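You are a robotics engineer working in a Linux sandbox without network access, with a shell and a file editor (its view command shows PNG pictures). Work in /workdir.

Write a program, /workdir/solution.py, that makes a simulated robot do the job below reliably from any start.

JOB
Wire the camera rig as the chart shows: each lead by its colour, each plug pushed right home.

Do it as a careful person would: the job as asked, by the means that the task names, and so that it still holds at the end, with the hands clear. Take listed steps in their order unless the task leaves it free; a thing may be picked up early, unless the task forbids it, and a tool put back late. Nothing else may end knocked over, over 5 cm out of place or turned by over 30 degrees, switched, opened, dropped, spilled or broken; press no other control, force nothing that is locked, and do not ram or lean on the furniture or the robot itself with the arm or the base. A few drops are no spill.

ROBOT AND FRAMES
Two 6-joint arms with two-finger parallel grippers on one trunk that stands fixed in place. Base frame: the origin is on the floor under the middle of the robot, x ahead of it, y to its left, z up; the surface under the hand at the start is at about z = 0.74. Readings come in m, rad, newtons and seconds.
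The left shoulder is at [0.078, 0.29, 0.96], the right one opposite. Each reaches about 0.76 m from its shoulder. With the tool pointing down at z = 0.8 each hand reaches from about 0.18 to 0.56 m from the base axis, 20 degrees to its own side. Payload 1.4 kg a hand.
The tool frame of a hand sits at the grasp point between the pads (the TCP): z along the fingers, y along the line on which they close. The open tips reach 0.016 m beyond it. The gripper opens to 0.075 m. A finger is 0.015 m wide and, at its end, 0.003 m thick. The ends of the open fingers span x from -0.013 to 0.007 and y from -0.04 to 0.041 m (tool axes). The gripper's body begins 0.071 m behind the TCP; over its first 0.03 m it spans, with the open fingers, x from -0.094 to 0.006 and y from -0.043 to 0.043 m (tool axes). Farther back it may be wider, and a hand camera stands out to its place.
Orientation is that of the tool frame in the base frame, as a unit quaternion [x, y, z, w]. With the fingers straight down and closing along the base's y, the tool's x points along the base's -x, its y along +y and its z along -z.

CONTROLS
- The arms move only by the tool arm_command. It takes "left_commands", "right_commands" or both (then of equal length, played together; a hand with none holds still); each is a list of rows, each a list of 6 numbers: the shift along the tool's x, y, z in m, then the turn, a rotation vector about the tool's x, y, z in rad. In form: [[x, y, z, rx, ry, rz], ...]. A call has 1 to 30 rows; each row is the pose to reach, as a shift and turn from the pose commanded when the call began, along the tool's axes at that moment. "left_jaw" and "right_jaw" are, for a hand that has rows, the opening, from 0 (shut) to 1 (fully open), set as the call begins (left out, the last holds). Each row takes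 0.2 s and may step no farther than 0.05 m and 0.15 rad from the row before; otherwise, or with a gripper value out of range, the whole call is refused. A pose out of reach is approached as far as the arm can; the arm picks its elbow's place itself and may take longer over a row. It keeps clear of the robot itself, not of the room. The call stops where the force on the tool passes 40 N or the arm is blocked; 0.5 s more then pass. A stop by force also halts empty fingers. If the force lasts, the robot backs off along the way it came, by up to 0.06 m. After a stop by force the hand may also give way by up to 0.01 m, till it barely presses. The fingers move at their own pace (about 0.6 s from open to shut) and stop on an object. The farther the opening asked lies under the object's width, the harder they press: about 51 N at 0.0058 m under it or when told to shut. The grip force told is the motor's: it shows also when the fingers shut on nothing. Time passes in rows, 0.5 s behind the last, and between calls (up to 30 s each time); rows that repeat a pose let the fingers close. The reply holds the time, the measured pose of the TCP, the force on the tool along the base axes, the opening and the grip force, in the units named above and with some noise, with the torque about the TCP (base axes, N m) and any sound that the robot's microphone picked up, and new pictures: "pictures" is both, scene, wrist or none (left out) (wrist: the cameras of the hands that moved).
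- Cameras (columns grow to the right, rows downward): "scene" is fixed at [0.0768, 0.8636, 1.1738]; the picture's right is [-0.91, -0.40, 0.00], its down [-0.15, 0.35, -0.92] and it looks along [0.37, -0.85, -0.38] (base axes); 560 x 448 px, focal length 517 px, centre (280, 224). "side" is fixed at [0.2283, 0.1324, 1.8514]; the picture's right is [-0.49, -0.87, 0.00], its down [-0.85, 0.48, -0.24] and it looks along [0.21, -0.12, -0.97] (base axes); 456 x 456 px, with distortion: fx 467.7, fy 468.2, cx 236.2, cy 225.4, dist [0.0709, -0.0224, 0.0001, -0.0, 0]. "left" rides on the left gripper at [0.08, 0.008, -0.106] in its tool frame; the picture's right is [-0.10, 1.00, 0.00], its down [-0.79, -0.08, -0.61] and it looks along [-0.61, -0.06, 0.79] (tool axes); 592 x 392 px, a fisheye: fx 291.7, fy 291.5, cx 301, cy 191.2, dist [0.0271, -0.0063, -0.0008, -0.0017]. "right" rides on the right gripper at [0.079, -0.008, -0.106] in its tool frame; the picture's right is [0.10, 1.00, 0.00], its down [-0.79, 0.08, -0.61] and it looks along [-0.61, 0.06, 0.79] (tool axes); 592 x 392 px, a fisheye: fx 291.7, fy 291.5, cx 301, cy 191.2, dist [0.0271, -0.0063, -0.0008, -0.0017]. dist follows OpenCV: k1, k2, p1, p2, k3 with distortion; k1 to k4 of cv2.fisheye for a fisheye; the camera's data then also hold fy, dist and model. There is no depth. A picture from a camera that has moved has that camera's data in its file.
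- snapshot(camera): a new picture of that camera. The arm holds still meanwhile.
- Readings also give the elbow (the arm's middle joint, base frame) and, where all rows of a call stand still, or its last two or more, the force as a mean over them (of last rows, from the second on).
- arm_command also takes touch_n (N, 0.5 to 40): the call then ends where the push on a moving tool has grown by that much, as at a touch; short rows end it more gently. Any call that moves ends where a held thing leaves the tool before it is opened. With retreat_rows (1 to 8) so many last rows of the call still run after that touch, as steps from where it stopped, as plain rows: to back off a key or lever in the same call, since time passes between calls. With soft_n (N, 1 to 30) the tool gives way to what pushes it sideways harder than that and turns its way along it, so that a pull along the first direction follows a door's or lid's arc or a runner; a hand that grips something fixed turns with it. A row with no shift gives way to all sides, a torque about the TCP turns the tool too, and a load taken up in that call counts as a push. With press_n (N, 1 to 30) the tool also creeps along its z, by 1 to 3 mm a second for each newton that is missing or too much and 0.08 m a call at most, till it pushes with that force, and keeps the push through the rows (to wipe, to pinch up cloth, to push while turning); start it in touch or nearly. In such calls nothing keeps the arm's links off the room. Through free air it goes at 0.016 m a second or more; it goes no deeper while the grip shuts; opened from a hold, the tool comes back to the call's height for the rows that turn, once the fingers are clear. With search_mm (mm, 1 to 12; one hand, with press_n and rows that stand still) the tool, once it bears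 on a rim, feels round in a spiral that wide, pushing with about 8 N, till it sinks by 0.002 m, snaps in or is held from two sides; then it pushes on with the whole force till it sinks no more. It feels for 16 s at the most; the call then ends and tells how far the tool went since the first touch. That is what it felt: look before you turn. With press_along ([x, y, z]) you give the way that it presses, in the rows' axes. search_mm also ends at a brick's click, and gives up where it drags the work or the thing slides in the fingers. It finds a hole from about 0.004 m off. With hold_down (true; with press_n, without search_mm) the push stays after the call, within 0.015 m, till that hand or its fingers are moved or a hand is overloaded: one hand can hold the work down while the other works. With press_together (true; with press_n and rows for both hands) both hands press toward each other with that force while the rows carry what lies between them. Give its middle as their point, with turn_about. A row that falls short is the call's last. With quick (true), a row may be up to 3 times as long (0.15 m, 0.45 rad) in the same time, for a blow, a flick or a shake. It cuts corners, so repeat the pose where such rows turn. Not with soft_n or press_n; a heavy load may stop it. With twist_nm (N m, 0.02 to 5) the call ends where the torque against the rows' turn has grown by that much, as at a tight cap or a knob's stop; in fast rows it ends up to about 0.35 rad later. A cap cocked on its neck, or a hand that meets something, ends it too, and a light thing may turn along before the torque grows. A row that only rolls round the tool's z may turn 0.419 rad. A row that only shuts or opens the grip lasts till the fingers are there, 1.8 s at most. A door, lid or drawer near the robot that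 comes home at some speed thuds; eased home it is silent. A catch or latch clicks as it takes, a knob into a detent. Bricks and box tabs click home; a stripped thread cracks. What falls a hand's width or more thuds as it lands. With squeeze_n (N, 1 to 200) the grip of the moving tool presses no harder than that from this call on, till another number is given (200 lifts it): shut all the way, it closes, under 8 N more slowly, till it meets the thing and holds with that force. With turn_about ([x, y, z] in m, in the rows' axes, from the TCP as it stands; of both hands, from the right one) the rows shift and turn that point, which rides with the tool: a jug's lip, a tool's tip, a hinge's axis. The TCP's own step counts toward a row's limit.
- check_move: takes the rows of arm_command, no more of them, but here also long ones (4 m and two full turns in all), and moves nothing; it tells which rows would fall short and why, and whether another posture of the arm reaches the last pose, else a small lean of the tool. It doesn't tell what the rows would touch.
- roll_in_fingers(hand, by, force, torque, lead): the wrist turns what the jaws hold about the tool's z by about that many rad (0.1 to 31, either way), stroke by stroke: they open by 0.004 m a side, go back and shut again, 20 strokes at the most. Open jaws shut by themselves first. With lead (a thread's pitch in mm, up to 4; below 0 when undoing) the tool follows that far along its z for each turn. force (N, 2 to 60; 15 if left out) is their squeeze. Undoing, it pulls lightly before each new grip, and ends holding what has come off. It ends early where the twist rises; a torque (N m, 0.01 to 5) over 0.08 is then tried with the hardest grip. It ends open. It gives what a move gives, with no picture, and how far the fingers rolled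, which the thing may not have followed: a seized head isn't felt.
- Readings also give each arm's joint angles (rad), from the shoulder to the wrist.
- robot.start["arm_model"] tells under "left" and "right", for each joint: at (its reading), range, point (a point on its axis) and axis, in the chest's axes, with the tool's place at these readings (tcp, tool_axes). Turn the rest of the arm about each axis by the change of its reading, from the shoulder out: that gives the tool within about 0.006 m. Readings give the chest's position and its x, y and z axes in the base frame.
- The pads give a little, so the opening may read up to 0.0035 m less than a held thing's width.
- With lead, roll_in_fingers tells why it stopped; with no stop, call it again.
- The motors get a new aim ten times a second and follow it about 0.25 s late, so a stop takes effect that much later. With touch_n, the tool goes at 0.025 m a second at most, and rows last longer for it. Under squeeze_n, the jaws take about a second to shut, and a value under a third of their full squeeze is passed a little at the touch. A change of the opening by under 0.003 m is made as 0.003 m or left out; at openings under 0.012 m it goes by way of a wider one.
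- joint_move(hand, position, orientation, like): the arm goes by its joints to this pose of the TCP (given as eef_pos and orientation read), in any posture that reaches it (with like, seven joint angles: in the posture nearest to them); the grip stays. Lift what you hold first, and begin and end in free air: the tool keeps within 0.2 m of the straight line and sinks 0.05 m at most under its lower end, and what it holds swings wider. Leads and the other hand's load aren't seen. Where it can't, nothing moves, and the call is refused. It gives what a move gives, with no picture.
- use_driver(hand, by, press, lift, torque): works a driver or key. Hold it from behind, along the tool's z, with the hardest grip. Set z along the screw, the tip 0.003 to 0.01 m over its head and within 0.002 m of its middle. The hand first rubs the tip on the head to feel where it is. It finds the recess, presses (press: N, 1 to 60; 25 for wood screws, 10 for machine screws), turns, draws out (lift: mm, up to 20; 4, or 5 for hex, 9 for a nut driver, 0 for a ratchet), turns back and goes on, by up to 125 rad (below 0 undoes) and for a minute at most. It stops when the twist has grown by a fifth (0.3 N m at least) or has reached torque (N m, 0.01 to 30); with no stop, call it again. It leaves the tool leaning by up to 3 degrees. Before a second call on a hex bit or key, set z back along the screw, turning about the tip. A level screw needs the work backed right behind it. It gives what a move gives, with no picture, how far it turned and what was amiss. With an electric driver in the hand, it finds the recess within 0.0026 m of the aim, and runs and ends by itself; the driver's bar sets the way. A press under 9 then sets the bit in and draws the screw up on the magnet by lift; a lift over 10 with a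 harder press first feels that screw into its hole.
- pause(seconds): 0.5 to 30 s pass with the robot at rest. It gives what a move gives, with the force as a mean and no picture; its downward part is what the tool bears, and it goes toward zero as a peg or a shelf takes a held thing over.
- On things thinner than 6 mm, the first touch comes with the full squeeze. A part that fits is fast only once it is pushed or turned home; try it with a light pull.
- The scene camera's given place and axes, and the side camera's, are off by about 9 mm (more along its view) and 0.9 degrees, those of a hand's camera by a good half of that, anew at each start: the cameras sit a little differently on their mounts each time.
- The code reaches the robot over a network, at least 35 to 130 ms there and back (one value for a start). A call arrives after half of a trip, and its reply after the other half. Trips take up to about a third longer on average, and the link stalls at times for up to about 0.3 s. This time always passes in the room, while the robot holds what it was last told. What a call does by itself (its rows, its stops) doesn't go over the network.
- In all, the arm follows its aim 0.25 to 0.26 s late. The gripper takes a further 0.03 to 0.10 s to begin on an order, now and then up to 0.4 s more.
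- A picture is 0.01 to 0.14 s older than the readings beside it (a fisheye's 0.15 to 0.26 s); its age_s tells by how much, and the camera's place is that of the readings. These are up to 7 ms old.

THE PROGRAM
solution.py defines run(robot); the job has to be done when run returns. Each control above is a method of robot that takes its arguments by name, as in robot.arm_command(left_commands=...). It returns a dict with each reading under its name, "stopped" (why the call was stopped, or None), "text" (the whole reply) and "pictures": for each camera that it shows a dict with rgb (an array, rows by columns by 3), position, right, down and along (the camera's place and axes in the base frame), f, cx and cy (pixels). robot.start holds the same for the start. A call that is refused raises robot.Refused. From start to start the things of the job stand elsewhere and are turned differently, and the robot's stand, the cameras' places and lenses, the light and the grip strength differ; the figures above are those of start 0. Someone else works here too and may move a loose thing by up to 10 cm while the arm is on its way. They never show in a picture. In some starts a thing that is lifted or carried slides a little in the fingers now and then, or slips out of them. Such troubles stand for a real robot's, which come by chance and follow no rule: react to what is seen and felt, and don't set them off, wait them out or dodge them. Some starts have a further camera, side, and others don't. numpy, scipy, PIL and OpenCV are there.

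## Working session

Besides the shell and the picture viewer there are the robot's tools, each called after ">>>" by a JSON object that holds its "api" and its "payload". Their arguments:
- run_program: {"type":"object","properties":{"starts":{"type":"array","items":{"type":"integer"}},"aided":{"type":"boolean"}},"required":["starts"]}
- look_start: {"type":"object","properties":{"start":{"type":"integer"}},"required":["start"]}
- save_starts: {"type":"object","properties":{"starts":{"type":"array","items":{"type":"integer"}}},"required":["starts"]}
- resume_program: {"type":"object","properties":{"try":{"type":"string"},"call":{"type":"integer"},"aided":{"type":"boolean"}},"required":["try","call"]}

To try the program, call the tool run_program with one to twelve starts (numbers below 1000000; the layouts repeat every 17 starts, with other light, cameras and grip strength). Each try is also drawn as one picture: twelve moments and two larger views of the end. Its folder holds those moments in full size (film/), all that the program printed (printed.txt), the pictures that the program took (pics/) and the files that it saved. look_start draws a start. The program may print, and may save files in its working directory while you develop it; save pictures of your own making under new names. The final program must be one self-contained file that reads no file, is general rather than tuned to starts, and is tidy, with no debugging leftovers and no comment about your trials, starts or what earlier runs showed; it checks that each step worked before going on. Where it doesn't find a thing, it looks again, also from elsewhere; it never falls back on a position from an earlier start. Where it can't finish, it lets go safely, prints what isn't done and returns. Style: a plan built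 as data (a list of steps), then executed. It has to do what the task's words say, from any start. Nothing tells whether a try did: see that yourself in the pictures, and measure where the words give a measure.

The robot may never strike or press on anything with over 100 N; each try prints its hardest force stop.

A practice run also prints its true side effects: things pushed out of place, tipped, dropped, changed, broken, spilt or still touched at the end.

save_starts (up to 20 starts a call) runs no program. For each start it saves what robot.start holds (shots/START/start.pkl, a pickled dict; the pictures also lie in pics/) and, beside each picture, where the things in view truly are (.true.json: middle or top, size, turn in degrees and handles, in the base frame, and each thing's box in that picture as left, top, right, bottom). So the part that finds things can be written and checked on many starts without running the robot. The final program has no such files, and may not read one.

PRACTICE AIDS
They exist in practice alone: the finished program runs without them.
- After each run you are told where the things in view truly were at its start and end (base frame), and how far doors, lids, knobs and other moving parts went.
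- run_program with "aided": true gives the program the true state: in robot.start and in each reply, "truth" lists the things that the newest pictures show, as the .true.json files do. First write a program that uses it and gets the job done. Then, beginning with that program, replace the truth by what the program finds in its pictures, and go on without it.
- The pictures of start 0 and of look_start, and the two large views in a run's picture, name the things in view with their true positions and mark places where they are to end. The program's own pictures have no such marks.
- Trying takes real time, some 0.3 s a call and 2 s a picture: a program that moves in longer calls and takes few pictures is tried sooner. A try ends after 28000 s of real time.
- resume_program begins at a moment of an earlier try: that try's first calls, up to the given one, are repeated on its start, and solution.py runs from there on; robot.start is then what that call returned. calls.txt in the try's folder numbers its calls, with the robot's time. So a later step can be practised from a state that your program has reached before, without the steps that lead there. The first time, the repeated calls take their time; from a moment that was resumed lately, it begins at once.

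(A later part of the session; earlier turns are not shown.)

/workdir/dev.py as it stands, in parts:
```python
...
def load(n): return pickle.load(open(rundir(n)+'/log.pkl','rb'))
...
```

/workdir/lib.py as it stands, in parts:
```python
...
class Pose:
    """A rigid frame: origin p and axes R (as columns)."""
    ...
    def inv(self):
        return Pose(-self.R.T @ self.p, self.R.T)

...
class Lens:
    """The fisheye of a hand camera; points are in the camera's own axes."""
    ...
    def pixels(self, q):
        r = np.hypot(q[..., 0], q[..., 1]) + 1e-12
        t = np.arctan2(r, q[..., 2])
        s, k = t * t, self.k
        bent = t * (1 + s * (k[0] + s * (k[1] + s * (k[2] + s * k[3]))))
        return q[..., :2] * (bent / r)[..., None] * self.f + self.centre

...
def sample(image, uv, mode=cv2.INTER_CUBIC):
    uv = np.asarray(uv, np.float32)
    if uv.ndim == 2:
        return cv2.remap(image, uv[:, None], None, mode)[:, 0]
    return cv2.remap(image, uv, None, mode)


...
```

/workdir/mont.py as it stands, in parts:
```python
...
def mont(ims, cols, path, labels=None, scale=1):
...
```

```bash
cd /workdir && ls runs/017_start0 runs/017_start0/film; cut -c1-230 runs/017_start0/printed.txt | head -150
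```

```text
runs/017_start0:
calls.txt
film
film.png
log.pkl
pics
printed.txt
solution.py

runs/017_start0/film:
00_0s.png
01_22s.png
02_48s.png
03_74s.png
04_100s.png
05_127s.png
06_163s.png
07_204s.png
08_257s.png
09_319s.png
10_397s.png
11_487s.png
[2] rig right mount [  4.2  -6.3 -11.8  -0.0  -0.0   0.8] 0.84375 True 28 [539.9   4.4 788.1  -0.0  -0.0  -0.1]
[3] cal 23 [0.8 2.2 4.5 1.2 0.8 0.0]
[4] cal 32 [ 3.8 -2.9  0.8 -1.3  0.2  0.2]
[5] note 35 [-1.1 -0.2 -0.6 -0.5 -0.4 -0.3] fresh [('re', -73.0, 248.0, 11, 0.84, 0.01), ('gr', -145.0, 132.0, -11, 0.81, 0.0), ('gr', -135.0, 181.0, -7, 0.79, 0.0), ('ye', -40.0, 29.0, 0, 0.82, 0.03), ('pu', -84.0, -121.0, -23, 0
[6] note 31 [-0.4  0.1  0.7  0.5 -0.2 -0.2] fresh [('ye', -40.0, 29.0, 1, 0.78, 0.0), ('ye', -44.0, -21.0, 0, 0.84, 0.01), ('pu', -64.0, -75.0, -18, 0.75, 0.0), ('pu', -85.0, -121.0, -23, 0.65, 0.0), ('bl', -130.0, -271.0, -17, 0.
[7] note 20 [ 0.4  1.2  0.7  0.7 -0.2 -0.2] fresh [('ye', -43.0, -19.0, 2, 0.81, 0.0), ('pu', -84.0, -121.0, -22, 0.74, 0.0), ('pu', -64.0, -75.0, -18, 0.74, 0.0), ('bl', -130.0, -272.0, -17, 0.81, 0.0), ('bl', -115.0, -224.0, -17
[8] note 10 [ 0.4  0.5  1.0  0.4 -0.1 -0.1] fresh [('pu', -85.0, -121.0, -21, 0.75, 0.0), ('bl', -116.0, -225.0, -17, 0.75, 0.0), ('bl', -130.0, -272.0, -17, 0.75, 0.0), ('or', -51.0, -323.0, -8, 0.83, 0.06)]
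[11] rig left mount [-4.0 -5.1 -0.0  0.2  0.0 -0.4] 0.9375 True 25 [537.2  -2.8 788.1  -0.0  -0.0  -0.2]
[12] cal 18 [ 3.0 -3.5  4.4 -1.1  0.8 -0.0]
[13] cal 37 [ 3.8  2.5  1.4  1.1  0.1 -0.3]
[14] note 31 [-1.0  0.7 -0.0  0.4 -0.2  0.3] fresh [('re', -73.0, 247.0, 10, 0.87, 0.0), ('re', -82.0, 296.0, 11, 0.86, 0.0), ('gr', -145.0, 133.0, -11, 0.88, 0.0), ('gr', -135.0, 182.0, -7, 0.84, 0.0), ('ye', -43.0, -21.0, -2, 0.
[15] note 25 [-0.6 -0.9  0.2 -0.4 -0.3  0.2] fresh [('wh', -70.0, 393.0, -16, 0.82, 0.0), ('wh', -54.0, 441.0, -16, 0.8, 0.0), ('re', -82.0, 297.0, 10, 0.87, 0.03), ('re', -73.0, 248.0, 10, 0.88, 0.03), ('gr', -145.0, 133.0, -12, 
[16] note 18 [ 0.5 -0.6  0.6 -0.6 -0.2  0.3] fresh [('wh', -54.0, 441.0, -17, 0.67, 0.0), ('wh', -70.0, 394.0, -17, 0.88, 0.0), ('re', -73.0, 248.0, 10, 0.86, 0.01), ('gr', -135.0, 184.0, -7, 0.84, 0.0), ('gr', -145.0, 135.0, -11,
[17] note 14 [ 0.3 -0.1  0.7 -0.4 -0.1  0.1] fresh [('re', -82.0, 298.0, 10, 0.83, 0.0), ('re', -73.0, 249.0, 10, 0.81, 0.0), ('gr', -136.0, 186.0, -7, 0.77, 0.0), ('gr', -145.0, 137.0, -12, 0.73, 0.0)]
[18] ===== purple TRIGGER/SYNC B right [ -84.9 -119.1  -35.3    0.0    0.0  -24.5] sag [-0.4 -0.4  1.4 -2.8  1.0  1.0] drag [ 4.2 13.9 11.2  6.3  6.2  5.1]
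[19] note 29 [-0.1 -1.6 -3.1 -0.8 -0.1  0.3] fresh [('ye', -40.0, 29.0, 1, 0.86, 0.02), ('ye', -44.0, -21.0, -1, 0.85, 0.04), ('pu', -64.0, -75.0, -18, 0.81, 0.0), ('pu', -84.0, -121.0, -23, 0.68, 0.0), ('bl', -130.0, -271.0, -18,
[20] pick 26 [ 0.8 -0.5 -0.7 -0.2 -0.1  0.1] plug [ -82.9 -121.4  -36.7   -0.0   -0.0  -23.8] 0.93 off [-4.1 -2.4 17.8 -0.4  1.0  0.8] [ 0.4  0.4 -0.0]
[21] pick 20 [ 0.2  0.1 -0.6 -0.0 -0.0  0.0] plug [ -83.5 -121.0  -36.3   -0.0   -0.1  -23.6] 0.77 off [ 0.1 -1.0  0.2  0.1 -0.1 -0.1] [-1.4 -0.5  6.6]
[21] pick 20 [ 0.2  0.1 -0.6 -0.0 -0.0  0.0] plug [ -83.9 -120.8  -36.1   -0.0   -0.1  -23.5] 0.79 off [ 0.5 -1.1 -0.0  0.1 -0.1 -0.1] [-1.4 -0.5  6.6]
[22] pick 19 [ 0.1  0.0 -0.3 -0.0 -0.0  0.0] plug [ -83.7 -120.9  -36.1   -0.0   -0.0  -23.6] 0.64 off [ 1.0 -0.4 -0.1  0.2 -0.3 -0.0] [-0.8 -0.3  4.4]
[22] width 0.0114 51.3
[23] grip 37 [-0.6  0.6  0.7  0.2 -0.2  0.0] change [-0.2 -0.0 -0.4 -0.0  0.3 -0.3] 0.62 0.0114 plug [ -24.3 -139.3   -2.5    0.2    0.6   -0.1] [([0.501, -0.141, 0.779], -90.0, 90)]
[24] peck 36 [-1.1  0.2 -1.1  0.0  0.1  0.1] aside [0.0 0.0] raw [0.3 0.2 0.1] nose [0.0 0.2 0.3] [-3.7 -0.9 -0.6] [([0.513, -0.143, 0.782], -90.0, 90)]
[25] push 9 36 [-1.6  0.2 -1.1  0.1  0.4  0.3] nose [ 2.7 -0.1 -0.2] [ 0.1 -0.8  0.1] [-6.7 -0.8 -4.6] [([0.516, -0.143, 0.781], -90.0, 91)]  None
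[26] push 20 37 [ 0.7 -0.6 -0.4 -0.1 -0.2 -0.2] nose [ 8.3 -0.2  0.5] [ 0.4 -2.0 -0.3] [-2.5 -0.6 -4.0] [([0.521, -0.143, 0.781], -90.0, 91)]  None
   [27] !! arm_command ['heard: snap']
[27] push 26 37 [-0.2  0.1  0.1  0.1 -0.0  0.1] nose [12.6 -0.2  1.7] [ 0.6 -3.7 -0.4] [-1.4  0.7 -1.1] [([0.525, -0.143, 0.781], -90.0, 91)] snap None
[31] note 32 [-0.2  0.8 -0.4 -0.5 -0.3 -0.2] fresh [('gr', -145.0, 130.0, -11, 0.82, 0.0), ('gr', -136.0, 180.0, -6, 0.77, 0.0), ('ye', -42.0, 31.0, 12, 0.86, 0.07), ('bl', -130.0, -270.0, -18, 0.78, 0.0), ('bl', -116.0, -223.0, -
[31] ===== purple CAMERA B/SYNC right [-63.8 -75.2 -35.3   0.0   0.0 -17.9] sag [-0.5  0.5  1.8 -1.9  0.2  0.9] drag [ 4.3 11.8  9.5  6.2  6.3  5.2]
[32] note 31 [-0.2 -0.4 -0.7 -0.1 -0.0 -0.0] fresh [('ye', -42.0, 31.0, 12, 0.87, 0.03), ('ye', -33.0, -19.0, 14, 0.8, 0.03), ('pu', -41.0, -67.0, -13, 0.71, 0.0), ('bl', -130.0, -269.0, -19, 0.64, 0.0), ('bl', -115.0, -223.0, -19
[33] pick 31 [ 1.7  0.2  0.2 -0.1 -0.3 -0.0] plug [-38.7 -67.6 -36.5  -0.0  -0.1 -13.2] 0.86 off [-2.3 -1.8 23.2 -0.3  0.1  0.0] [0.6 0.2 0.5]
[34] pick 28 [-1.0 -0.6 -1.1 -0.1  0.2  0.1] plug [-39.3 -67.2 -36.3  -0.0  -0.0 -13.3] 0.72 off [-0.3 -0.5  0.3  0.1  0.2 -0.0] [-1.4 -0.5  6.1]
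[34] pick 28 [-1.0 -0.6 -1.1 -0.1  0.2  0.1] plug [-39.8 -67.1 -36.0  -0.0   0.0 -13.3] 0.68 off [ 0.2 -0.6 -0.0  0.1  0.2  0.0] [-1.4 -0.5  6.1]
[35] pick 28 [-0.1  0.1 -0.0  0.0 -0.1  0.1] plug [-39.2 -66.1 -35.6  -0.0  -0.0 -13.3] 0.78 off [ 0.3 -0.2 -0.5  0.2 -0.1  0.1] [-1.1 -0.4  4.3]
[35] width 0.0114 50.6
[36] grip 37 [-2.1  0.7 -0.7 -0.2  0.2  0.4] change [ 0.2  0.2  0.4  0.0 -2.6  0.1] 0.73 0.0114 plug [-24.2 -24.2  -4.2  -0.4  -2.1   0.4] [([0.5, -0.026, 0.777], -90.0, 90), ([0.525, -0.143, 0.781], -90.0, 91)]
[37] peck 34 [-0.2 -1.0 -0.2 -0.0  0.2 -0.1] aside [0.0 0.0] raw [2.1 0.3 0.4] nose [-0.0  0.1  1.6] [-1.4  0.9 -1.1] [([0.514, -0.026, 0.782], -90.0, 88), ([0.525, -0.143, 0.781], -90.0, 91)]
[38] push 9 36 [-1.7  0.4 -0.3  0.1  0.4  0.3] nose [5.1 0.0 1.7] [ 0.4 -1.4 -0.3] [-5.5  1.2 -3.4] [([0.519, -0.026, 0.782], -90.0, 89), ([0.525, -0.143, 0.781], -90.0, 91)]  None
   [39] !! arm_command ['heard: snap']
[39] push 20 34 [ 0.8 -0.7 -0.8 -0.0 -0.1 -0.1] nose [11.8  0.0  1.9] [ 0.5 -2.8 -0.6] [-2.3 -0.7 -2.7] [([0.525, -0.026, 0.781], -91.0, 90), ([0.525, -0.143, 0.781], -90.0, 91)] snap None
[43] note 30 [ 0.1  1.0  0.7 -0.1 -0.3 -0.4] fresh [('gr', -145.0, 130.0, -10, 0.8, 0.0), ('gr', -136.0, 180.0, -7, 0.8, 0.0), ('ye', -41.0, 32.0, 12, 0.84, 0.01), ('bl', -130.0, -270.0, -18, 0.8, 0.0), ('bl', -115.0, -223.0, -18,
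[43] ===== black TRIGGER/POWER right [-115.4 -223.0  -35.3    0.0    0.0  -18.0] sag [-0.8  1.4  3.1 -2.3 -0.4  0.3] drag [ 4.3 13.7  9.1  4.6  6.2  5.3]
[44] note 16 [ 0.3  0.8  1.1  0.7 -0.1 -0.1] fresh [('ye', -41.0, 32.0, 14, 0.84, 0.0), ('bl', -131.0, -271.0, -18, 0.82, 0.0), ('bl', -116.0, -224.0, -17, 0.76, 0.0), ('or', -59.0, -373.0, -9, 0.84, 0.02)]
[45] pick 20 [ 1.2 -0.3  0.1  0.1 -0.1  0.2] plug [-112.8 -224.5  -38.3   -0.1   -0.3  -17.4] 0.94 off [-1.4  1.2 23.4  0.2  0.1  0.0] [ 0.0 -0.3  1.2]
[46] pick 10 [-0.2  0.1 -0.1 -0.0  0.0  0.1] plug [-111.4 -224.8  -39.0   -0.1   -0.2  -17.7] 0.63 off [-4.1  0.7  1.0 -0.2  0.6  0.6] [-2.7 -0.4  9.0]
[46] pick 10 [-0.2  0.1 -0.1 -0.0  0.0  0.1] plug [-113.4 -224.3  -38.0   -0.1   -0.3  -17.6] 0.6 off [-2.0  0.2  0.0 -0.2  0.6  0.4] [-2.7 -0.4  9.0]
[47] pick 12 [ 0.2 -0.0 -0.1  0.0  0.0  0.0] plug [-112.8 -223.2  -37.3   -0.0   -0.2  -16.9] 1.0 off [-1.1  0.5 -0.7  0.1  0.4 -0.2] [-1.8 -0.4  6.5]
[47] width 0.0114 50.8
[48] grip 30 [-0.6 -0.2 -0.1 -0.0  0.1 -0.0] change [ 0.0  0.1  0.0  0.0 -0.9 -0.1] 0.96 0.0114 plug [ -19.3 -184.7   -2.8    0.0   -0.8    0.0] []
[49] peck 32 [-0.9 -0.1 -0.3  0.1  0.2  0.0] aside [0.0 0.0] raw [ 0.8 -0.0 -0.3] nose [-0.0 -0.1  0.1] [-2.4 -0.0 -0.4] []
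[50] push 9 32 [-1.3  0.3 -0.1  0.1  0.3  0.2] nose [ 2.0 -0.1  0.2] [ 0.0 -0.4  0.2] [-8.1 -0.9 -3.2] []  None
[51] push 20 31 [ 0.1 -0.0 -0.2 -0.1 -0.0  0.1] nose [ 4.7 -0.2  0.2] [-0.1 -1.1  0.1] [-6.0 -0.2 -0.3] []  None
   [52] !! arm_command ['heard: snap']
[52] push 26 32 [-0.2  0.1 -0.1 -0.0  0.0  0.0] nose [ 8.9 -0.2  0.5] [-0.2 -2.1 -0.1] [-1.1 -0.4  0.9] [] snap None
[56] note 20 [ 0.6  0.5  0.3  0.2 -0.4 -0.3] fresh [('ye', -41.0, 32.0, 14, 0.79, 0.0), ('bl', -120.0, -304.0, -52, 0.73, 0.0), ('or', -59.0, -373.0, -9, 0.86, 0.14), ('or', -52.0, -323.0, -8, 0.88, 0.02)]
[56] ===== black SUPPLY/TRIGGER right [-120.1 -304.3  -35.4    0.0    0.0  -51.6] sag [-0.3  2.1  3.0 -2.9 -0.7  0.7] drag [ 4.8 13.1  9.9  5.0  6.0  4.9]
[57] note 10 [-0.2  0.2  0.6  0.4  0.1  0.0] fresh [('wh', -331.0, -500.0, -9, 0.63, 0.07), ('bl', -119.0, -306.0, -53, 0.71, 0.0), ('or', -59.0, -373.0, -9, 0.85, 0.0)]
[58] pick 8 [-0.0 -0.1 -0.2  0.0  0.0 -0.0] plug [-118.0 -306.7  -38.9   -0.1   -0.2  -52.2] 0.84 off [-4.0 -0.8 25.6 -0.1  0.3 -0.4] [-0.2  0.1  0.4]
[59] pick 5 [0.0 0.0 0.0 0.0 0.0 0.0] plug [-118.8 -306.5  -39.3   -0.1   -0.2  -52.7] 0.72 off [-0.7 -0.4  1.0  0.1  0.4  0.5] [-2.8  0.2  7.0]
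[59] pick 5 [0.0 0.0 0.0 0.0 0.0 0.0] plug [-119.8 -304.9  -38.1   -0.1   -0.1  -52.0] 0.65 off [ 0.6 -1.8 -0.2  0.0  0.4 -0.2] [-2.8  0.2  7.0]
[60] pick 6 [ 0.3  0.2  0.3  0.0 -0.1  0.1] plug [-119.1 -303.9  -37.1    0.0    0.0  -53.0] 0.81 off [ 2.1 -2.3 -0.7  0.2 -0.2  0.8] [-1.8  0.3  4.7]
[60] width 0.0114 51.2
[61] grip 23 [-0.4  0.3 -0.1 -0.1  0.1 -0.2] change [-0.2  0.3 -0.3  0.0  0.8  0.5] 1.0 0.0114 plug [ -19.3 -262.5   -2.1   -0.3    1.3    0.5] []
[62] peck 24 [-0.6  0.1 -0.1 -0.0  0.1  0.0] aside [0.0 0.0] raw [-0.5 -0.3  0.5] nose [ 0.0 -0.2  0.3] [-3.3 -0.2  1.4] []
[63] push 9 27 [-1.6  0.3 -0.4  0.2  0.4  0.1] nose [ 0.8 -0.3  0.5] [-0.2  0.3  0.3] [-7.5 -0.3 -3.7] []  None
[64] push 20 23 [ 0.6  0.0 -0.4 -0.1 -0.2 -0.0] nose [ 4.2 -0.3  0.5] [-0.2 -0.4  0.4] [-4.3  1.1 -0.2] []  None
   [65] !! arm_command ['heard: snap', 'stops so far: 1', 'stopped in row 7 (right hand): the arm was blocked; the commanded pose is now the measured one']
[65] push 26 23 [ 1.2 -0.1  0.1 -0.0 -0.3 -0.0] nose [ 8.1 -0.3  0.7] [-0.1 -1.2  0.2] [ 0.6 -0.0 -5.2] [] snap stopped in row 7 (right hand): the arm was blocked; the commanded pose is now the measured one
[69] note 17 [ 0.2  0.0  0.3  0.1 -0.3 -0.0] fresh [('ye', -12.0, 16.0, 21, 0.75, 0.02), ('or', -52.0, -323.0, -8, 0.88, 0.0), ('or', -59.0, -373.0, -8, 0.87, 0.03)]
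[70] ===== white NETWORK/LAN left [-69.8 393.6 -34.8   0.0   0.0 -17.1] sag [-1.7  0.8  1.0 -0.7 -0.6  0.1] drag [ 6.1 11.6  6.1  4.4  7.1  4.3]
[71] note 5 [0.0 0.0 0.0 0.0 0.0 0.0] fresh [('wh', -53.0, 443.0, -17, 0.89, 0.0), ('wh', -65.0, 394.0, -17, 0.78, 0.02), ('re', -81.0, 299.0, 9, 0.85, 0.0), ('re', -72.0, 250.0, 9, 0.84, 0.0), ('gr', -134.0, 188.0, -8, 0.76, 0.0)
[72] pick 10 [ 0.9 -1.3 -1.5 -0.4  0.1  0.1] plug [-71.0 394.5 -34.6   0.2  -0.1 -17.8] 0.97 off [ 4.6 -2.5 14.3 -0.5  0.7  1.0] [0.7 0.4 0.1]
[73] pick 3 [0.0 0.0 0.0 0.0 0.0 0.0] plug [-71.6 393.9 -33.9   0.2   0.0 -18.1] 0.83 off [-1.8 -1.1 -1.4  0.0  0.1  0.4] [-1.7 -0.0  4.9]
[73] pick 3 [0.0 0.0 0.0 0.0 0.0 0.0] plug [-68.9 392.9 -35.3  -0.2  -0.8 -18.3] 0.76 off [-4.5 -0.2 -0.0  0.0  0.1  0.6] [-1.7 -0.0  4.9]
[74] pick 4 [0.0 0.0 0.0 0.0 0.0 0.0] plug [-72.1 395.6 -34.3   0.2  -0.1 -18.1] 0.75 off [-1.3 -2.7 -1.5 -0.1  0.7  0.3] [-2.8 -0.5  5.6]
[74] pick 4 [0.0 0.0 0.0 0.0 0.0 0.0] plug [-69.4 394.4 -35.9  -0.1  -0.7 -18.3] 0.69 off [-4.1 -1.7  0.1 -0.1  0.7  0.5] [-2.8 -0.5  5.6]
[75] pick 6 [ 0.3  0.2 -0.2  0.0 -0.1 -0.1] plug [-69.6 393.3 -35.0  -0.1  -0.2 -18.6] 0.92 off [-2.2  0.4 -0.8  0.1  0.5  0.7] [-2.1 -0.4  4.2]
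[75] width 0.0159 50.8
[76] grip 14 [-0.3  0.3 -0.5 -0.1  0.1 -0.1] change [-0.1 -0.8 -0.1  0.1  0.6 -0.3] 0.61 0.0159 plug [-24.0 385.8  -5.0  -0.1   1.2   0.2] [([0.501, 0.384, 0.777], -90.0, 89)]
[77] peck 14 [-0.3  0.3 -0.3  0.0  0.1 -0.0] aside [0.0 0.0] raw [ 0.7 -0.2 -0.3] nose [-0.0 -0.2  0.0] [-4.2 -0.9  1.3] [([0.515, 0.385, 0.781], -90.0, 90)]
[78] push 9 14 [-1.3  0.5 -0.4  0.1  0.4  0.1] nose [ 1.9 -0.4  0.3] [ 0.1 -0.5  0.2] [-6.1 -0.3 -1.9] [([0.516, 0.385, 0.781], -90.0, 91)]  None
[79] push 20 14 [-0.3 -0.2 -0.2 -0.1  0.1 -0.0] nose [ 6.0 -0.2  0.6] [ 0.2 -1.7  0.1] [-2.9  0.3  1.8] [([0.521, 0.385, 0.78], -90.0, 92)]  None
   [80] !! arm_command ['heard: snap', 'stops so far: 1']
[80] push 26 14 [-0.1 -0.0 -0.3 -0.0  0.0  0.0] nose [10.2 -0.4  1.2] [ 0.4 -2.7  0.0] [-3.2  0.7 -0.4] [([0.525, 0.385, 0.78], -89.0, 92)] snap None
[84] note 14 [ 0.3  0.2  1.1 -0.1 -0.5 -0.1] fresh [('re', -82.0, 298.0, 10, 0.85, 0.01), ('re', -73.0, 249.0, 10, 0.81, 0.0), ('gr', -135.0, 186.0, -8, 0.79, 0.0), ('gr', -145.0, 137.0, -11, 0.74, 0.0)]
[85] ===== orange SUPPLY/LAMP right [ -51.9 -323.2  -35.3    0.0    0.0   -7.9] sag [-0.9 -1.9  5.7 -6.0 -1.2 -0.5] drag [ 4.7 10.8 10.9  8.2  6.0  5.6]
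[86] note 15 [-1.2  0.3  0.1  0.3  0.3  0.3] fresh [('or', -52.0, -323.0, -8, 0.87, 0.0), ('or', -59.0, -373.0, -8, 0.9, 0.06)]
[87] pick 11 [ 1.1  0.2 -0.4 -0.0 -0.1 -0.3] plug [ -51.5 -323.2  -35.4   -0.0   -0.3   -7.7] 0.99 off [ 7.9 -2.3 22.9 -0.1 -1.5 -0.6] [ 1.3  0.0 -0.3]
[88] pick 10 [-0.5  0.7  0.0 -0.0  0.1  0.1] plug [ -53.1 -323.5  -35.2   -0.0   -0.3   -7.9] 1.0 off [ 6.7 -1.6 -0.8 -0.3 -1.0  0.1] [-1.6 -0.0  4.2]
[88] pick 10 [-0.5  0.7  0.0 -0.0  0.1  0.1] plug [ -51.4 -323.6  -36.0   -0.1   -0.5   -8.0] 0.96 off [ 5.0 -1.6 -0.0 -0.3 -1.0  0.2] [-1.6 -0.0  4.2]
[89] pick 8 [ 0.7  0.3  0.3  0.0 -0.2  0.0] plug [ -52.6 -323.2  -35.5   -0.0   -0.3   -7.9] 0.99 off [ 5.7 -1.3 -0.9 -0.2 -1.1 -0.2] [-2.2 -0.2  4.0]
[89] pick 8 [ 0.7  0.3  0.3  0.0 -0.2  0.0] plug [ -50.8 -323.3  -36.3   -0.0   -0.7   -8.0] 0.98 off [ 3.8 -1.3 -0.0 -0.2 -1.1 -0.1] [-2.2 -0.2  4.0]
[90] pick 10 [-0.0  0.0 -0.2 -0.0  0.0 -0.1] plug [ -52.1 -323.3  -35.5   -0.0   -0.2   -7.8] 0.98 off [ 6.5 -1.1 -0.6 -0.1 -1.0 -0.4] [-1.5 -0.4  4.2]
[90] pick 10 [-0.0  0.0 -0.2 -0.0  0.0 -0.1] plug [ -50.7 -323.4  -36.1   -0.0   -0.3   -7.9] 0.95 off [ 5.1 -1.1 -0.0 -0.1 -1.0 -0.3] [-1.5 -0.4  4.2]
[91] pick 9 [ 0.3  0.2  0.2  0.0 -0.1  0.1] plug [ -51.8 -322.9  -35.6   -0.0   -0.2   -7.8] 0.98 off [ 4.8 -1.0 -0.9 -0.1 -0.7  0.0] [-2.9  0.2  6.7]
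[91] pick 9 [ 0.3  0.2  0.2  0.0 -0.1  0.1] plug [ -50.0 -323.0  -36.4   -0.0   -0.5   -7.9] 0.98 off [ 2.9 -0.9 -0.0 -0.1 -0.7  0.1] [-2.9  0.2  6.7]
SUPPLY/LAMP: the fingers do not get down beside the plug
[94] note 14 [ 0.1 -0.2 -0.2  0.2 -0.1 -0.1] fresh [('or', -59.0, -373.0, -8, 0.86, 0.0)]
[94] ===== orange LAMP/POWER right [ -58.9 -372.5  -35.3    0.0    0.0   -8.0] sag [ -0.9  -3.7   5.4 -10.4  -0.2   0.0] drag [ 5.0 12.0 11.5  7.9  5.0  5.4]
[95] note 17 [-0.3 -0.7 -0.8  0.1  0.1 -0.1] fresh [('or', -52.0, -323.0, -7, 0.84, 0.0), ('or', -59.0, -373.0, -8, 0.87, 0.0)]
[96] pick 12 [ 0.3  0.5 -0.4  0.1  0.0  0.0] plug [ -58.2 -372.9  -35.7   -0.0   -0.3   -7.7] 0.98 off [ 4.5 -0.5 21.8 -0.1 -0.7 -0.3] [ 1.6  0.0 -0.7]
[97] pick 7 [ 0.2 -0.0  0.0 -0.0 -0.0 -0.0] plug [ -59.0 -372.8  -35.5   -0.0   -0.3   -7.6] 0.98 off [ 4.9 -0.4 -1.0 -0.1 -0.7 -0.4] [-1.6  0.2  4.9]
[97] pick 7 [ 0.2 -0.0  0.0 -0.0 -0.0 -0.0] plug [ -57.1 -372.9  -36.5   -0.0   -0.6   -7.5] 0.96 off [ 3.0 -0.3  0.0 -0.1 -0.7 -0.4] [-1.6  0.2  4.9]
[98] pick 5 [0.0 0.0 0.0 0.0 0.0 0.0] plug [ -59.6 -372.8  -35.8   -0.0   -0.3   -7.7] 0.98 off [ 6.3 -0.7 -1.0 -0.2 -0.6  0.0] [-2.9 -0.1  7.4]
[98] pick 5 [0.0 0.0 0.0 0.0 0.0 0.0] plug [ -57.5 -372.9  -36.8   -0.0   -0.5   -7.8] 0.96 off [ 4.2 -0.7 -0.0 -0.2 -0.6  0.1] [-2.9 -0.1  7.4]
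[99] pick 5 [0.0 0.0 0.0 0.0 0.0 0.0] plug [ -59.2 -372.8  -36.3   -0.0   -0.2   -7.5] 0.98 off [ 4.5 -0.4 -1.0 -0.0 -0.2 -0.5] [-3.0  0.2  6.9]
[99] pick 5 [0.0 0.0 0.0 0.0 0.0 0.0] plug [ -57.3 -372.9  -37.2   -0.0   -0.4   -7.5] 0.96 off [ 2.6 -0.3 -0.1 -0.0 -0.2 -0.4] [-3.0  0.2  6.9]
[100] pick 7 [ 0.6 -0.0  0.5  0.1 -0.2  0.1] plug [ -58.5 -372.7  -35.7   -0.0   -0.2   -7.8] 0.99 off [ 3.8  0.2 -0.9  0.0 -0.4  0.3] [-3.4  0.4  8.1]
[100] pick 7 [ 0.6 -0.0  0.5  0.1 -0.2  0.1] plug [ -56.8 -372.8  -36.5   -0.0   -0.4   -7.8] 0.96 off [ 2.1  0.3 -0.1  0.0 -0.4  0.3] [-3.4  0.4  8.1]
LAMP/POWER: the fingers do not get down beside the plug
[103] note 9 [ 0.0  0.0  0.2  0.1 -0.0  0.1] fresh [('or', -59.0, -372.0, -8, 0.87, 0.01)]
[104] ===== yellow CAMERA A/SYNC left [-41.4  32.4 -35.3   0.0   0.0  14.1] sag [-1.9  2.2  5.2 -4.3 -0.5  0.6] drag [5.7 9.8 6.7 4.1 7.2 4.8]
[105] note 30 [-1.3  1.7 -2.8  1.2 -0.2 -0.1] fresh [('re', -73.0, 247.0, 11, 0.87, 0.0), ('ye', -41.0, 32.0, 12, 0.88, 0.03)]
[106] pick 28 [ 0.6  0.8 -1.0  0.2 -0.1 -0.1] plug [-41.0  32.0 -35.4   0.0  -0.3  11.7] 0.99 off [ 1.4  1.1 17.8  0.3  0.3 -0.0] [ 2.3 -1.5 -0.4]
[107] pick 24 [ 0.3  0.3 -0.2  0.1 -0.1 -0.0] plug [-41.3  32.0 -35.3   0.0  -0.5  11.5] 1.0 off [ 2.9  0.1 -0.5 -0.2 -0.2  0.4] [-0.7  0.8  2.5]
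[107] pick 24 [ 0.3  0.3 -0.2  0.1 -0.1 -0.0] plug [-40.3  32.2 -35.8   0.1  -0.7  11.6] 0.98 off [ 1.8 -0.1 -0.0 -0.2 -0.2  0.3] [-0.7  0.8  2.5]
[108] pick 25 [ 0.0 -0.3 -0.1 -0.1 -0.1 -0.0] plug [-39.9  31.4 -35.9   0.1  -0.7  11.8] 0.85 off [ 1.5  0.4 -0.0 -0.2 -0.3  0.2] [-0.9  0.7  2.0]
[108] width 0.0114 50.8
[109] grip 31 [ 0.1 -0.4  0.8 -0.1 -0.2 -0.1] change [ 0.0 -0.2  0.1 -0.0 -1.1 -0.2] 1.0 0.0114 plug [-21.2  79.0  -2.6  -0.3  -0.8  -0.2] [([0.502, 0.078, 0.78], -90.0, 90)]
[110] peck 31 [-0.7 -0.3 -0.9 -0.1  0.1 -0.1] aside [0.0 0.0] raw [ 3.0 -0.3 -0.5] nose [-0.0 -0.3  1.1] [-1.1 -0.2 -0.1] [([0.514, 0.079, 0.782], -89.0, 89)]
[111] push 9 33 [-1.6 -0.6 -0.2 -0.1  0.3 -0.2] nose [ 2.2 -0.3  1.3] [-0.5 -0.7  0.2] [-6.2  0.5 -2.8] [([0.516, 0.079, 0.781], -89.0, 89)]  None
   [112] !! arm_command ['heard: snap', 'stops so far: 1']
[112] push 20 29 [ 0.6  0.3 -0.5  0.0 -0.1  0.1] nose [11.2 -0.3  1.4] [-0.5 -2.6  0.7] [-2.2  1.4 -0.7] [([0.525, 0.079, 0.781], -89.0, 91)] snap None
[116] note 30 [ 0.2 -0.0 -0.1  0.3 -0.3  0.2] fresh [('re', -73.0, 247.0, 11, 0.85, 0.0), ('re', -82.0, 296.0, 11, 0.85, 0.0), ('gr', -145.0, 132.0, -11, 0.85, 0.0), ('gr', -135.0, 181.0, -7, 0.83, 0.0)]
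[116] ===== green RECORDER/CAM B left [-135.2  181.2  -35.9    0.0    0.0   -6.8] sag [-2.1  6.5  1.0 -2.2 -1.6  1.8] drag [5.9 9.8 5.4 3.7 7.2 4.0]
[117] note 11 [ 0.7 -0.7  0.5 -0.2 -0.3  0.2] fresh [('re', -74.0, 248.0, 10, 0.85, 0.02), ('re', -83.0, 296.0, 10, 0.81, 0.0), ('gr', -136.0, 183.0, -8, 0.85, 0.0), ('gr', -146.0, 135.0, -12, 0.77, 0.0)]
[118] pick 9 [ 0.9 -0.9 -0.5 -0.2 -0.0 -0.2] plug [-133.1  182.2  -39.7    0.1   -0.5   -7.3] 0.93 off [-2.1 -0.5 23.4 -0.0  0.2 -0.5] [ 1.2  0.1 -0.8]
[119] pick 6 [ 0.4 -0.3  0.1 -0.0 -0.1 -0.1] plug [-134.6  182.9  -38.7   -0.0   -0.3   -6.9] 0.71 off [ 1.0 -0.8 -1.1  0.1  0.1 -0.3] [-2.5  0.8  8.7]
[119] pick 6 [ 0.4 -0.3  0.1 -0.0 -0.1 -0.1] plug [-132.5  182.4  -39.7   -0.1   -0.6   -7.1] 0.73 off [-1.0 -0.4 -0.1  0.1  0.1 -0.1] [-2.5  0.8  8.7]
[120] pick 7 [ 0.2 -0.0  0.0  0.0 -0.1 -0.0] plug [-132.4  181.2  -39.8    0.0   -0.7   -7.8] 0.77 off [-0.8  0.4 -0.1  0.2  0.0  0.6] [-2.8  0.7  7.5]
[120] width 0.0159 50.6
[121] grip 26 [-1.0  0.7  0.4 -0.1  0.2  0.1] change [ 0.0  0.2  0.1  0.0 -1.9  0.1] 1.0 0.0159 plug [-19.3 197.5  -3.8   0.2  -1.5  -0.1] [([0.502, 0.196, 0.779], -90.0, 90)]
[122] peck 26 [-0.9  0.0 -0.3 -0.1  0.2 -0.2] aside [0.0 0.0] raw [ 1.3 -0.9 -0.5] nose [ 0.0 -0.9  0.3] [-3.7  0.3 -0.5] [([0.515, 0.194, 0.782], -90.0, 88)]
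[123] push 9 28 [-1.1  0.0 -0.4 -0.0  0.3 -0.1] nose [ 1.7 -0.6  0.3] [-0.0 -0.5 -0.1] [-8.5 -0.0 -1.1] [([0.516, 0.195, 0.782], -90.0, 89)]  None
   [124] !! arm_command ['heard: snap', 'stops so far: 1']
[124] push 20 26 [ 0.2 -0.0 -0.5  0.0 -0.1 -0.1] nose [ 8.3 -0.4  0.5] [ 0.1 -2.0  0.1] [-2.2  0.7  0.6] [([0.523, 0.195, 0.781], -89.0, 90)] snap None
[128] note 23 [ 0.9 -0.3 -0.1  0.1 -0.5  0.1] fresh [('wh', -51.0, 444.0, -4, 0.74, 0.0), ('re', -82.0, 296.0, 10, 0.87, 0.05), ('re', -73.0, 248.0, 11, 0.82, 0.13), ('gr', -127.0, 82.0, -57, 0.84, 0.0), ('ye', -10.0, 14.0, 30, 0.
[129] ===== yellow TRIGGER/SYNC A right [ -9.7  13.6 -35.3   0.0   0.0  30.1] sag [ -1.2  -5.2   3.8 -15.5  -0.4   0.0] drag [ 4.3 11.9 11.6  8.5  4.4  5.4]
[130] note 15 [ 1.3 -3.5 -0.5 -1.4 -0.2  0.2] fresh [('gr', -127.0, 79.0, -57, 0.77, 0.0), ('ye', -10.0, 14.0, 23, 0.75, 0.03)]
[131] pick 12 [ 0.1 -0.2 -0.1 -0.3 -0.1  0.0] plug [ -7.2  15.9 -36.7  -0.1   0.4  22.4] 0.86 off [-1.4 -4.6 20.6 -1.0 -0.4  1.0] [ 1.4  2.2 -0.0]
[132] pick 10 [-0.9  0.8  1.8 -0.1 -0.1  0.3] plug [ -5.4  16.7 -37.2  -0.1   0.4  23.0] 0.84 off [-4.3 -2.6 17.8 -1.4 -0.2 -0.3] [-8.8 -3.5 10.3]
[133] pick 10 [-0.3  0.0  0.5 -0.1 -0.0  0.0] plug [ -4.8  16.9 -38.1  -0.1   0.5  22.6] 0.92 off [-5.2 -3.3 18.8 -1.9 -0.1  0.1] [-9.2 -3.0 11.0]
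[134] pick 10 [-0.1 -0.0  0.3  0.0 -0.0 -0.1] plug [ -4.8  17.0 -38.1  -0.1   0.4  23.0] 0.94 off [-5.5 -3.1 18.9 -2.0  0.3 -0.4] [-10.7  -3.6  12.3]
[135] pick 10 [-0.1 -0.1 -0.0 -0.0 -0.0  0.0] plug [ -4.7  17.1 -37.9  -0.1   0.4  22.8] 0.92 off [-5.6 -3.4 18.8 -2.0  0.3 -0.1] [-10.1  -3.7  11.6]
TRIGGER/SYNC A: the fingers do not get down beside the plug
[138] note 22 [ 1.1  1.0 -2.2 -0.2 -0.3 -0.5] fresh [('re', -82.0, 295.0, 11, 0.82, 0.0), ('gr', -128.0, 80.0, -56, 0.8, 0.0), ('or', -52.0, -323.0, -10, 0.76, 0.0)]
[139] ===== red RECORDER/CAM A left [-82.0 295.5 -35.8   0.0   0.0  11.2] sag [-1.7  8.8  0.3 -2.0 -0.8  3.7] drag [ 5.2 11.2  6.1  3.9  7.4  4.0]
[140] note 16 [-0.2 -0.2  0.2 -0.5  0.0 -0.1] fresh [('wh', -51.0, 444.0, -4, 0.78, 0.0), ('re', -82.0, 297.0, 10, 0.91, 0.04), ('re', -73.0, 248.0, 9, 0.88, 0.02), ('gr', -127.0, 85.0, -57, 0.85, 0.0)]
[141] pick 13 [ 0.4  0.1 -0.0 -0.1 -0.1 -0.0] plug [-80.2 297.5 -37.7   0.0  -0.7   9.7] 0.96 off [-2.0  0.4 23.1  0.1  0.0  0.2] [ 1.1 -0.1 -0.4]
[142] pick 12 [ 0.3  0.0 -0.0 -0.0 -0.1 -0.0] plug [-79.6 297.7 -37.9   0.1  -1.1  10.1] 0.92 off [-2.2 -0.2 -0.5 -0.0  0.4 -0.4] [-2.7  0.0  6.1]
```

```bash
cd /workdir && ls shots/0 shots/0/pics shots/3/pics; cat mont.py; cat plot.py | head -30; python -c "
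import json
for t in json.load(open('shots/0/pics/000_scene.true.json')): print(t)
" | cut -c1-300 | head -40
```

```text
shots/0:
pics
start.pkl

shots/0/pics:
000_left.json
000_left.png
000_left.true.json
000_right.json
000_right.png
000_right.true.json
000_scene.json
000_scene.png
000_scene.true.json
000_side.json
000_side.png
000_side.true.json

shots/3/pics:
000_left.json
000_left.png
000_left.true.json
000_right.json
000_right.png
000_right.true.json
000_scene.json
000_scene.png
000_scene.true.json
000_side.json
000_side.png
000_side.true.json
import sys, cv2, numpy as np, pickle
def mont(ims, cols, path, labels=None, scale=1):
    h=max(i.shape[0] for i in ims); w=max(i.shape[1] for i in ims)
    rows=(len(ims)+cols-1)//cols
    o=np.zeros((rows*h,cols*w,3),np.uint8)
    for k,i in enumerate(ims):
        i=np.ascontiguousarray(i).copy()
        cv2.putText(i,str(labels[k] if labels else k),(4,16),0,0.5,(255,255,0),1,cv2.LINE_AA)
        o[k//cols*h:k//cols*h+i.shape[0],k%cols*w:k%cols*w+i.shape[1]]=i
    if scale!=1: o=cv2.resize(o,None,fx=scale,fy=scale,interpolation=cv2.INTER_CUBIC if scale>1 else cv2.INTER_AREA)
    cv2.imwrite(path,o[:,:,::-1])
import numpy as np, cv2
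def panel(series,title='',w=300,h=230,xl=None,yl=None,line=False):
    im=np.full((h,w,3),255,np.uint8)
    X=np.concatenate([np.asarray(s[0],float) for s in series]); Y=np.concatenate([np.asarray(s[1],float) for s in series])
    xl=xl or (X.min(),X.max()+1e-9); yl=yl or (Y.min(),Y.max()+1e-9)
    f=lambda x,y:(int(10+(x-xl[0])/(xl[1]-xl[0])*(w-20)),int(h-10-(y-yl[0])/(yl[1]-yl[0])*(h-34)))
    cv2.line(im,f(0,yl[0]),f(0,yl[1]),(200,200,200)); cv2.line(im,f(xl[0],0),f(xl[1],0),(200,200,200))
    cols=[(220,0,0),(0,150,0),(0,0,255),(200,120,0),(150,0,150),(0,150,150),(0,0,0)]
    for k,(x,y) in enumerate(series):
        P=[f(a,b) for a,b in zip(x,y)]
        for p in P: cv2.circle(im,p,2,cols[k%7],-1)
        if line:
            for a,b in zip(P[:-1],P[1:]): cv2.line(im,a,b,cols[k%7])
    cv2.putText(im,'%s x[%.1f,%.1f] y[%.1f,%.1f]'%(title,*xl,*yl),(2,12),0,0.38,(0,0,0),1,cv2.LINE_AA); cv2.rectangle(im,(0,0),(w-1,h-1),(0,0,0))
    return im
def grid(ps,cols,path='v/a.png'):
    while len(ps)%cols: ps.append(np.full_like(ps[0],255))
    cv2.imwrite(path,np.vstack([np.hstack(ps[i:i+cols]) for i in range(0,len(ps),cols)])[:,:,::-1])
time_s
things
```

View /workdir/runs/017_start0/film.png

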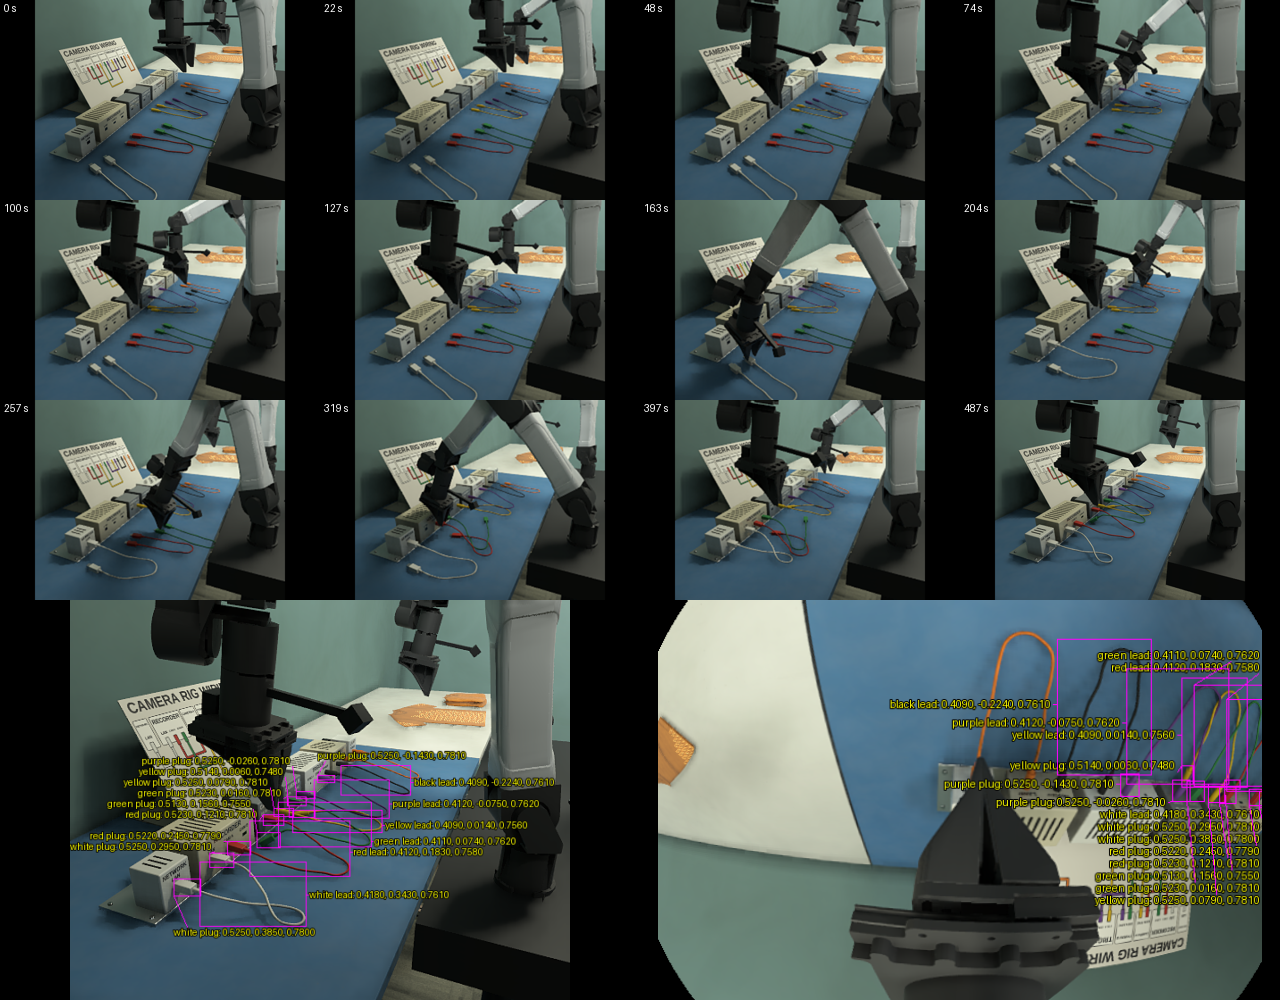

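```bash
cd /workdir && cat > t2.py <<'E'
from lib import *
from dev import *
from mont import mont
import pickle
ims=[]
for s in range(17):
    st=pickle.load(open(f'shots/{s}/start.pkl','rb'))
    xs=np.arange(0.60,0.17,-0.0015); ys=np.arange(0.55,-0.55,-0.0015)
    g=np.stack(np.broadcast_arrays(xs[:,None],ys[None],0.745),-1)
    out=np.zeros(g.shape,np.float32); best=np.zeros(g.shape[:2])
    for side in ('left','right'):
        p=st['pictures'][side]; L=Lens(p)
        cam=Pose(p['position'],np.array([p[k] for k in('right','down','along')]).T)
        uv=L.pixels(cam.inv()@g).astype(np.float32)
        im=sample(p['rgb'].astype(np.float32),uv)
        w=1/np.linalg.norm(g-cam.p,axis=2)*(im.sum(2)>40)
        out[w>best]=im[w>best]; best=np.maximum(best,w)
    ims.append(np.clip(out*1.4,0,255).astype(np.uint8))
mont(ims[:9],2,'v/a.png',list(range(9))); mont(ims[9:],2,'v/b.png',list(range(9,17)))
E
python t2.py
```

```text
(no output)
```

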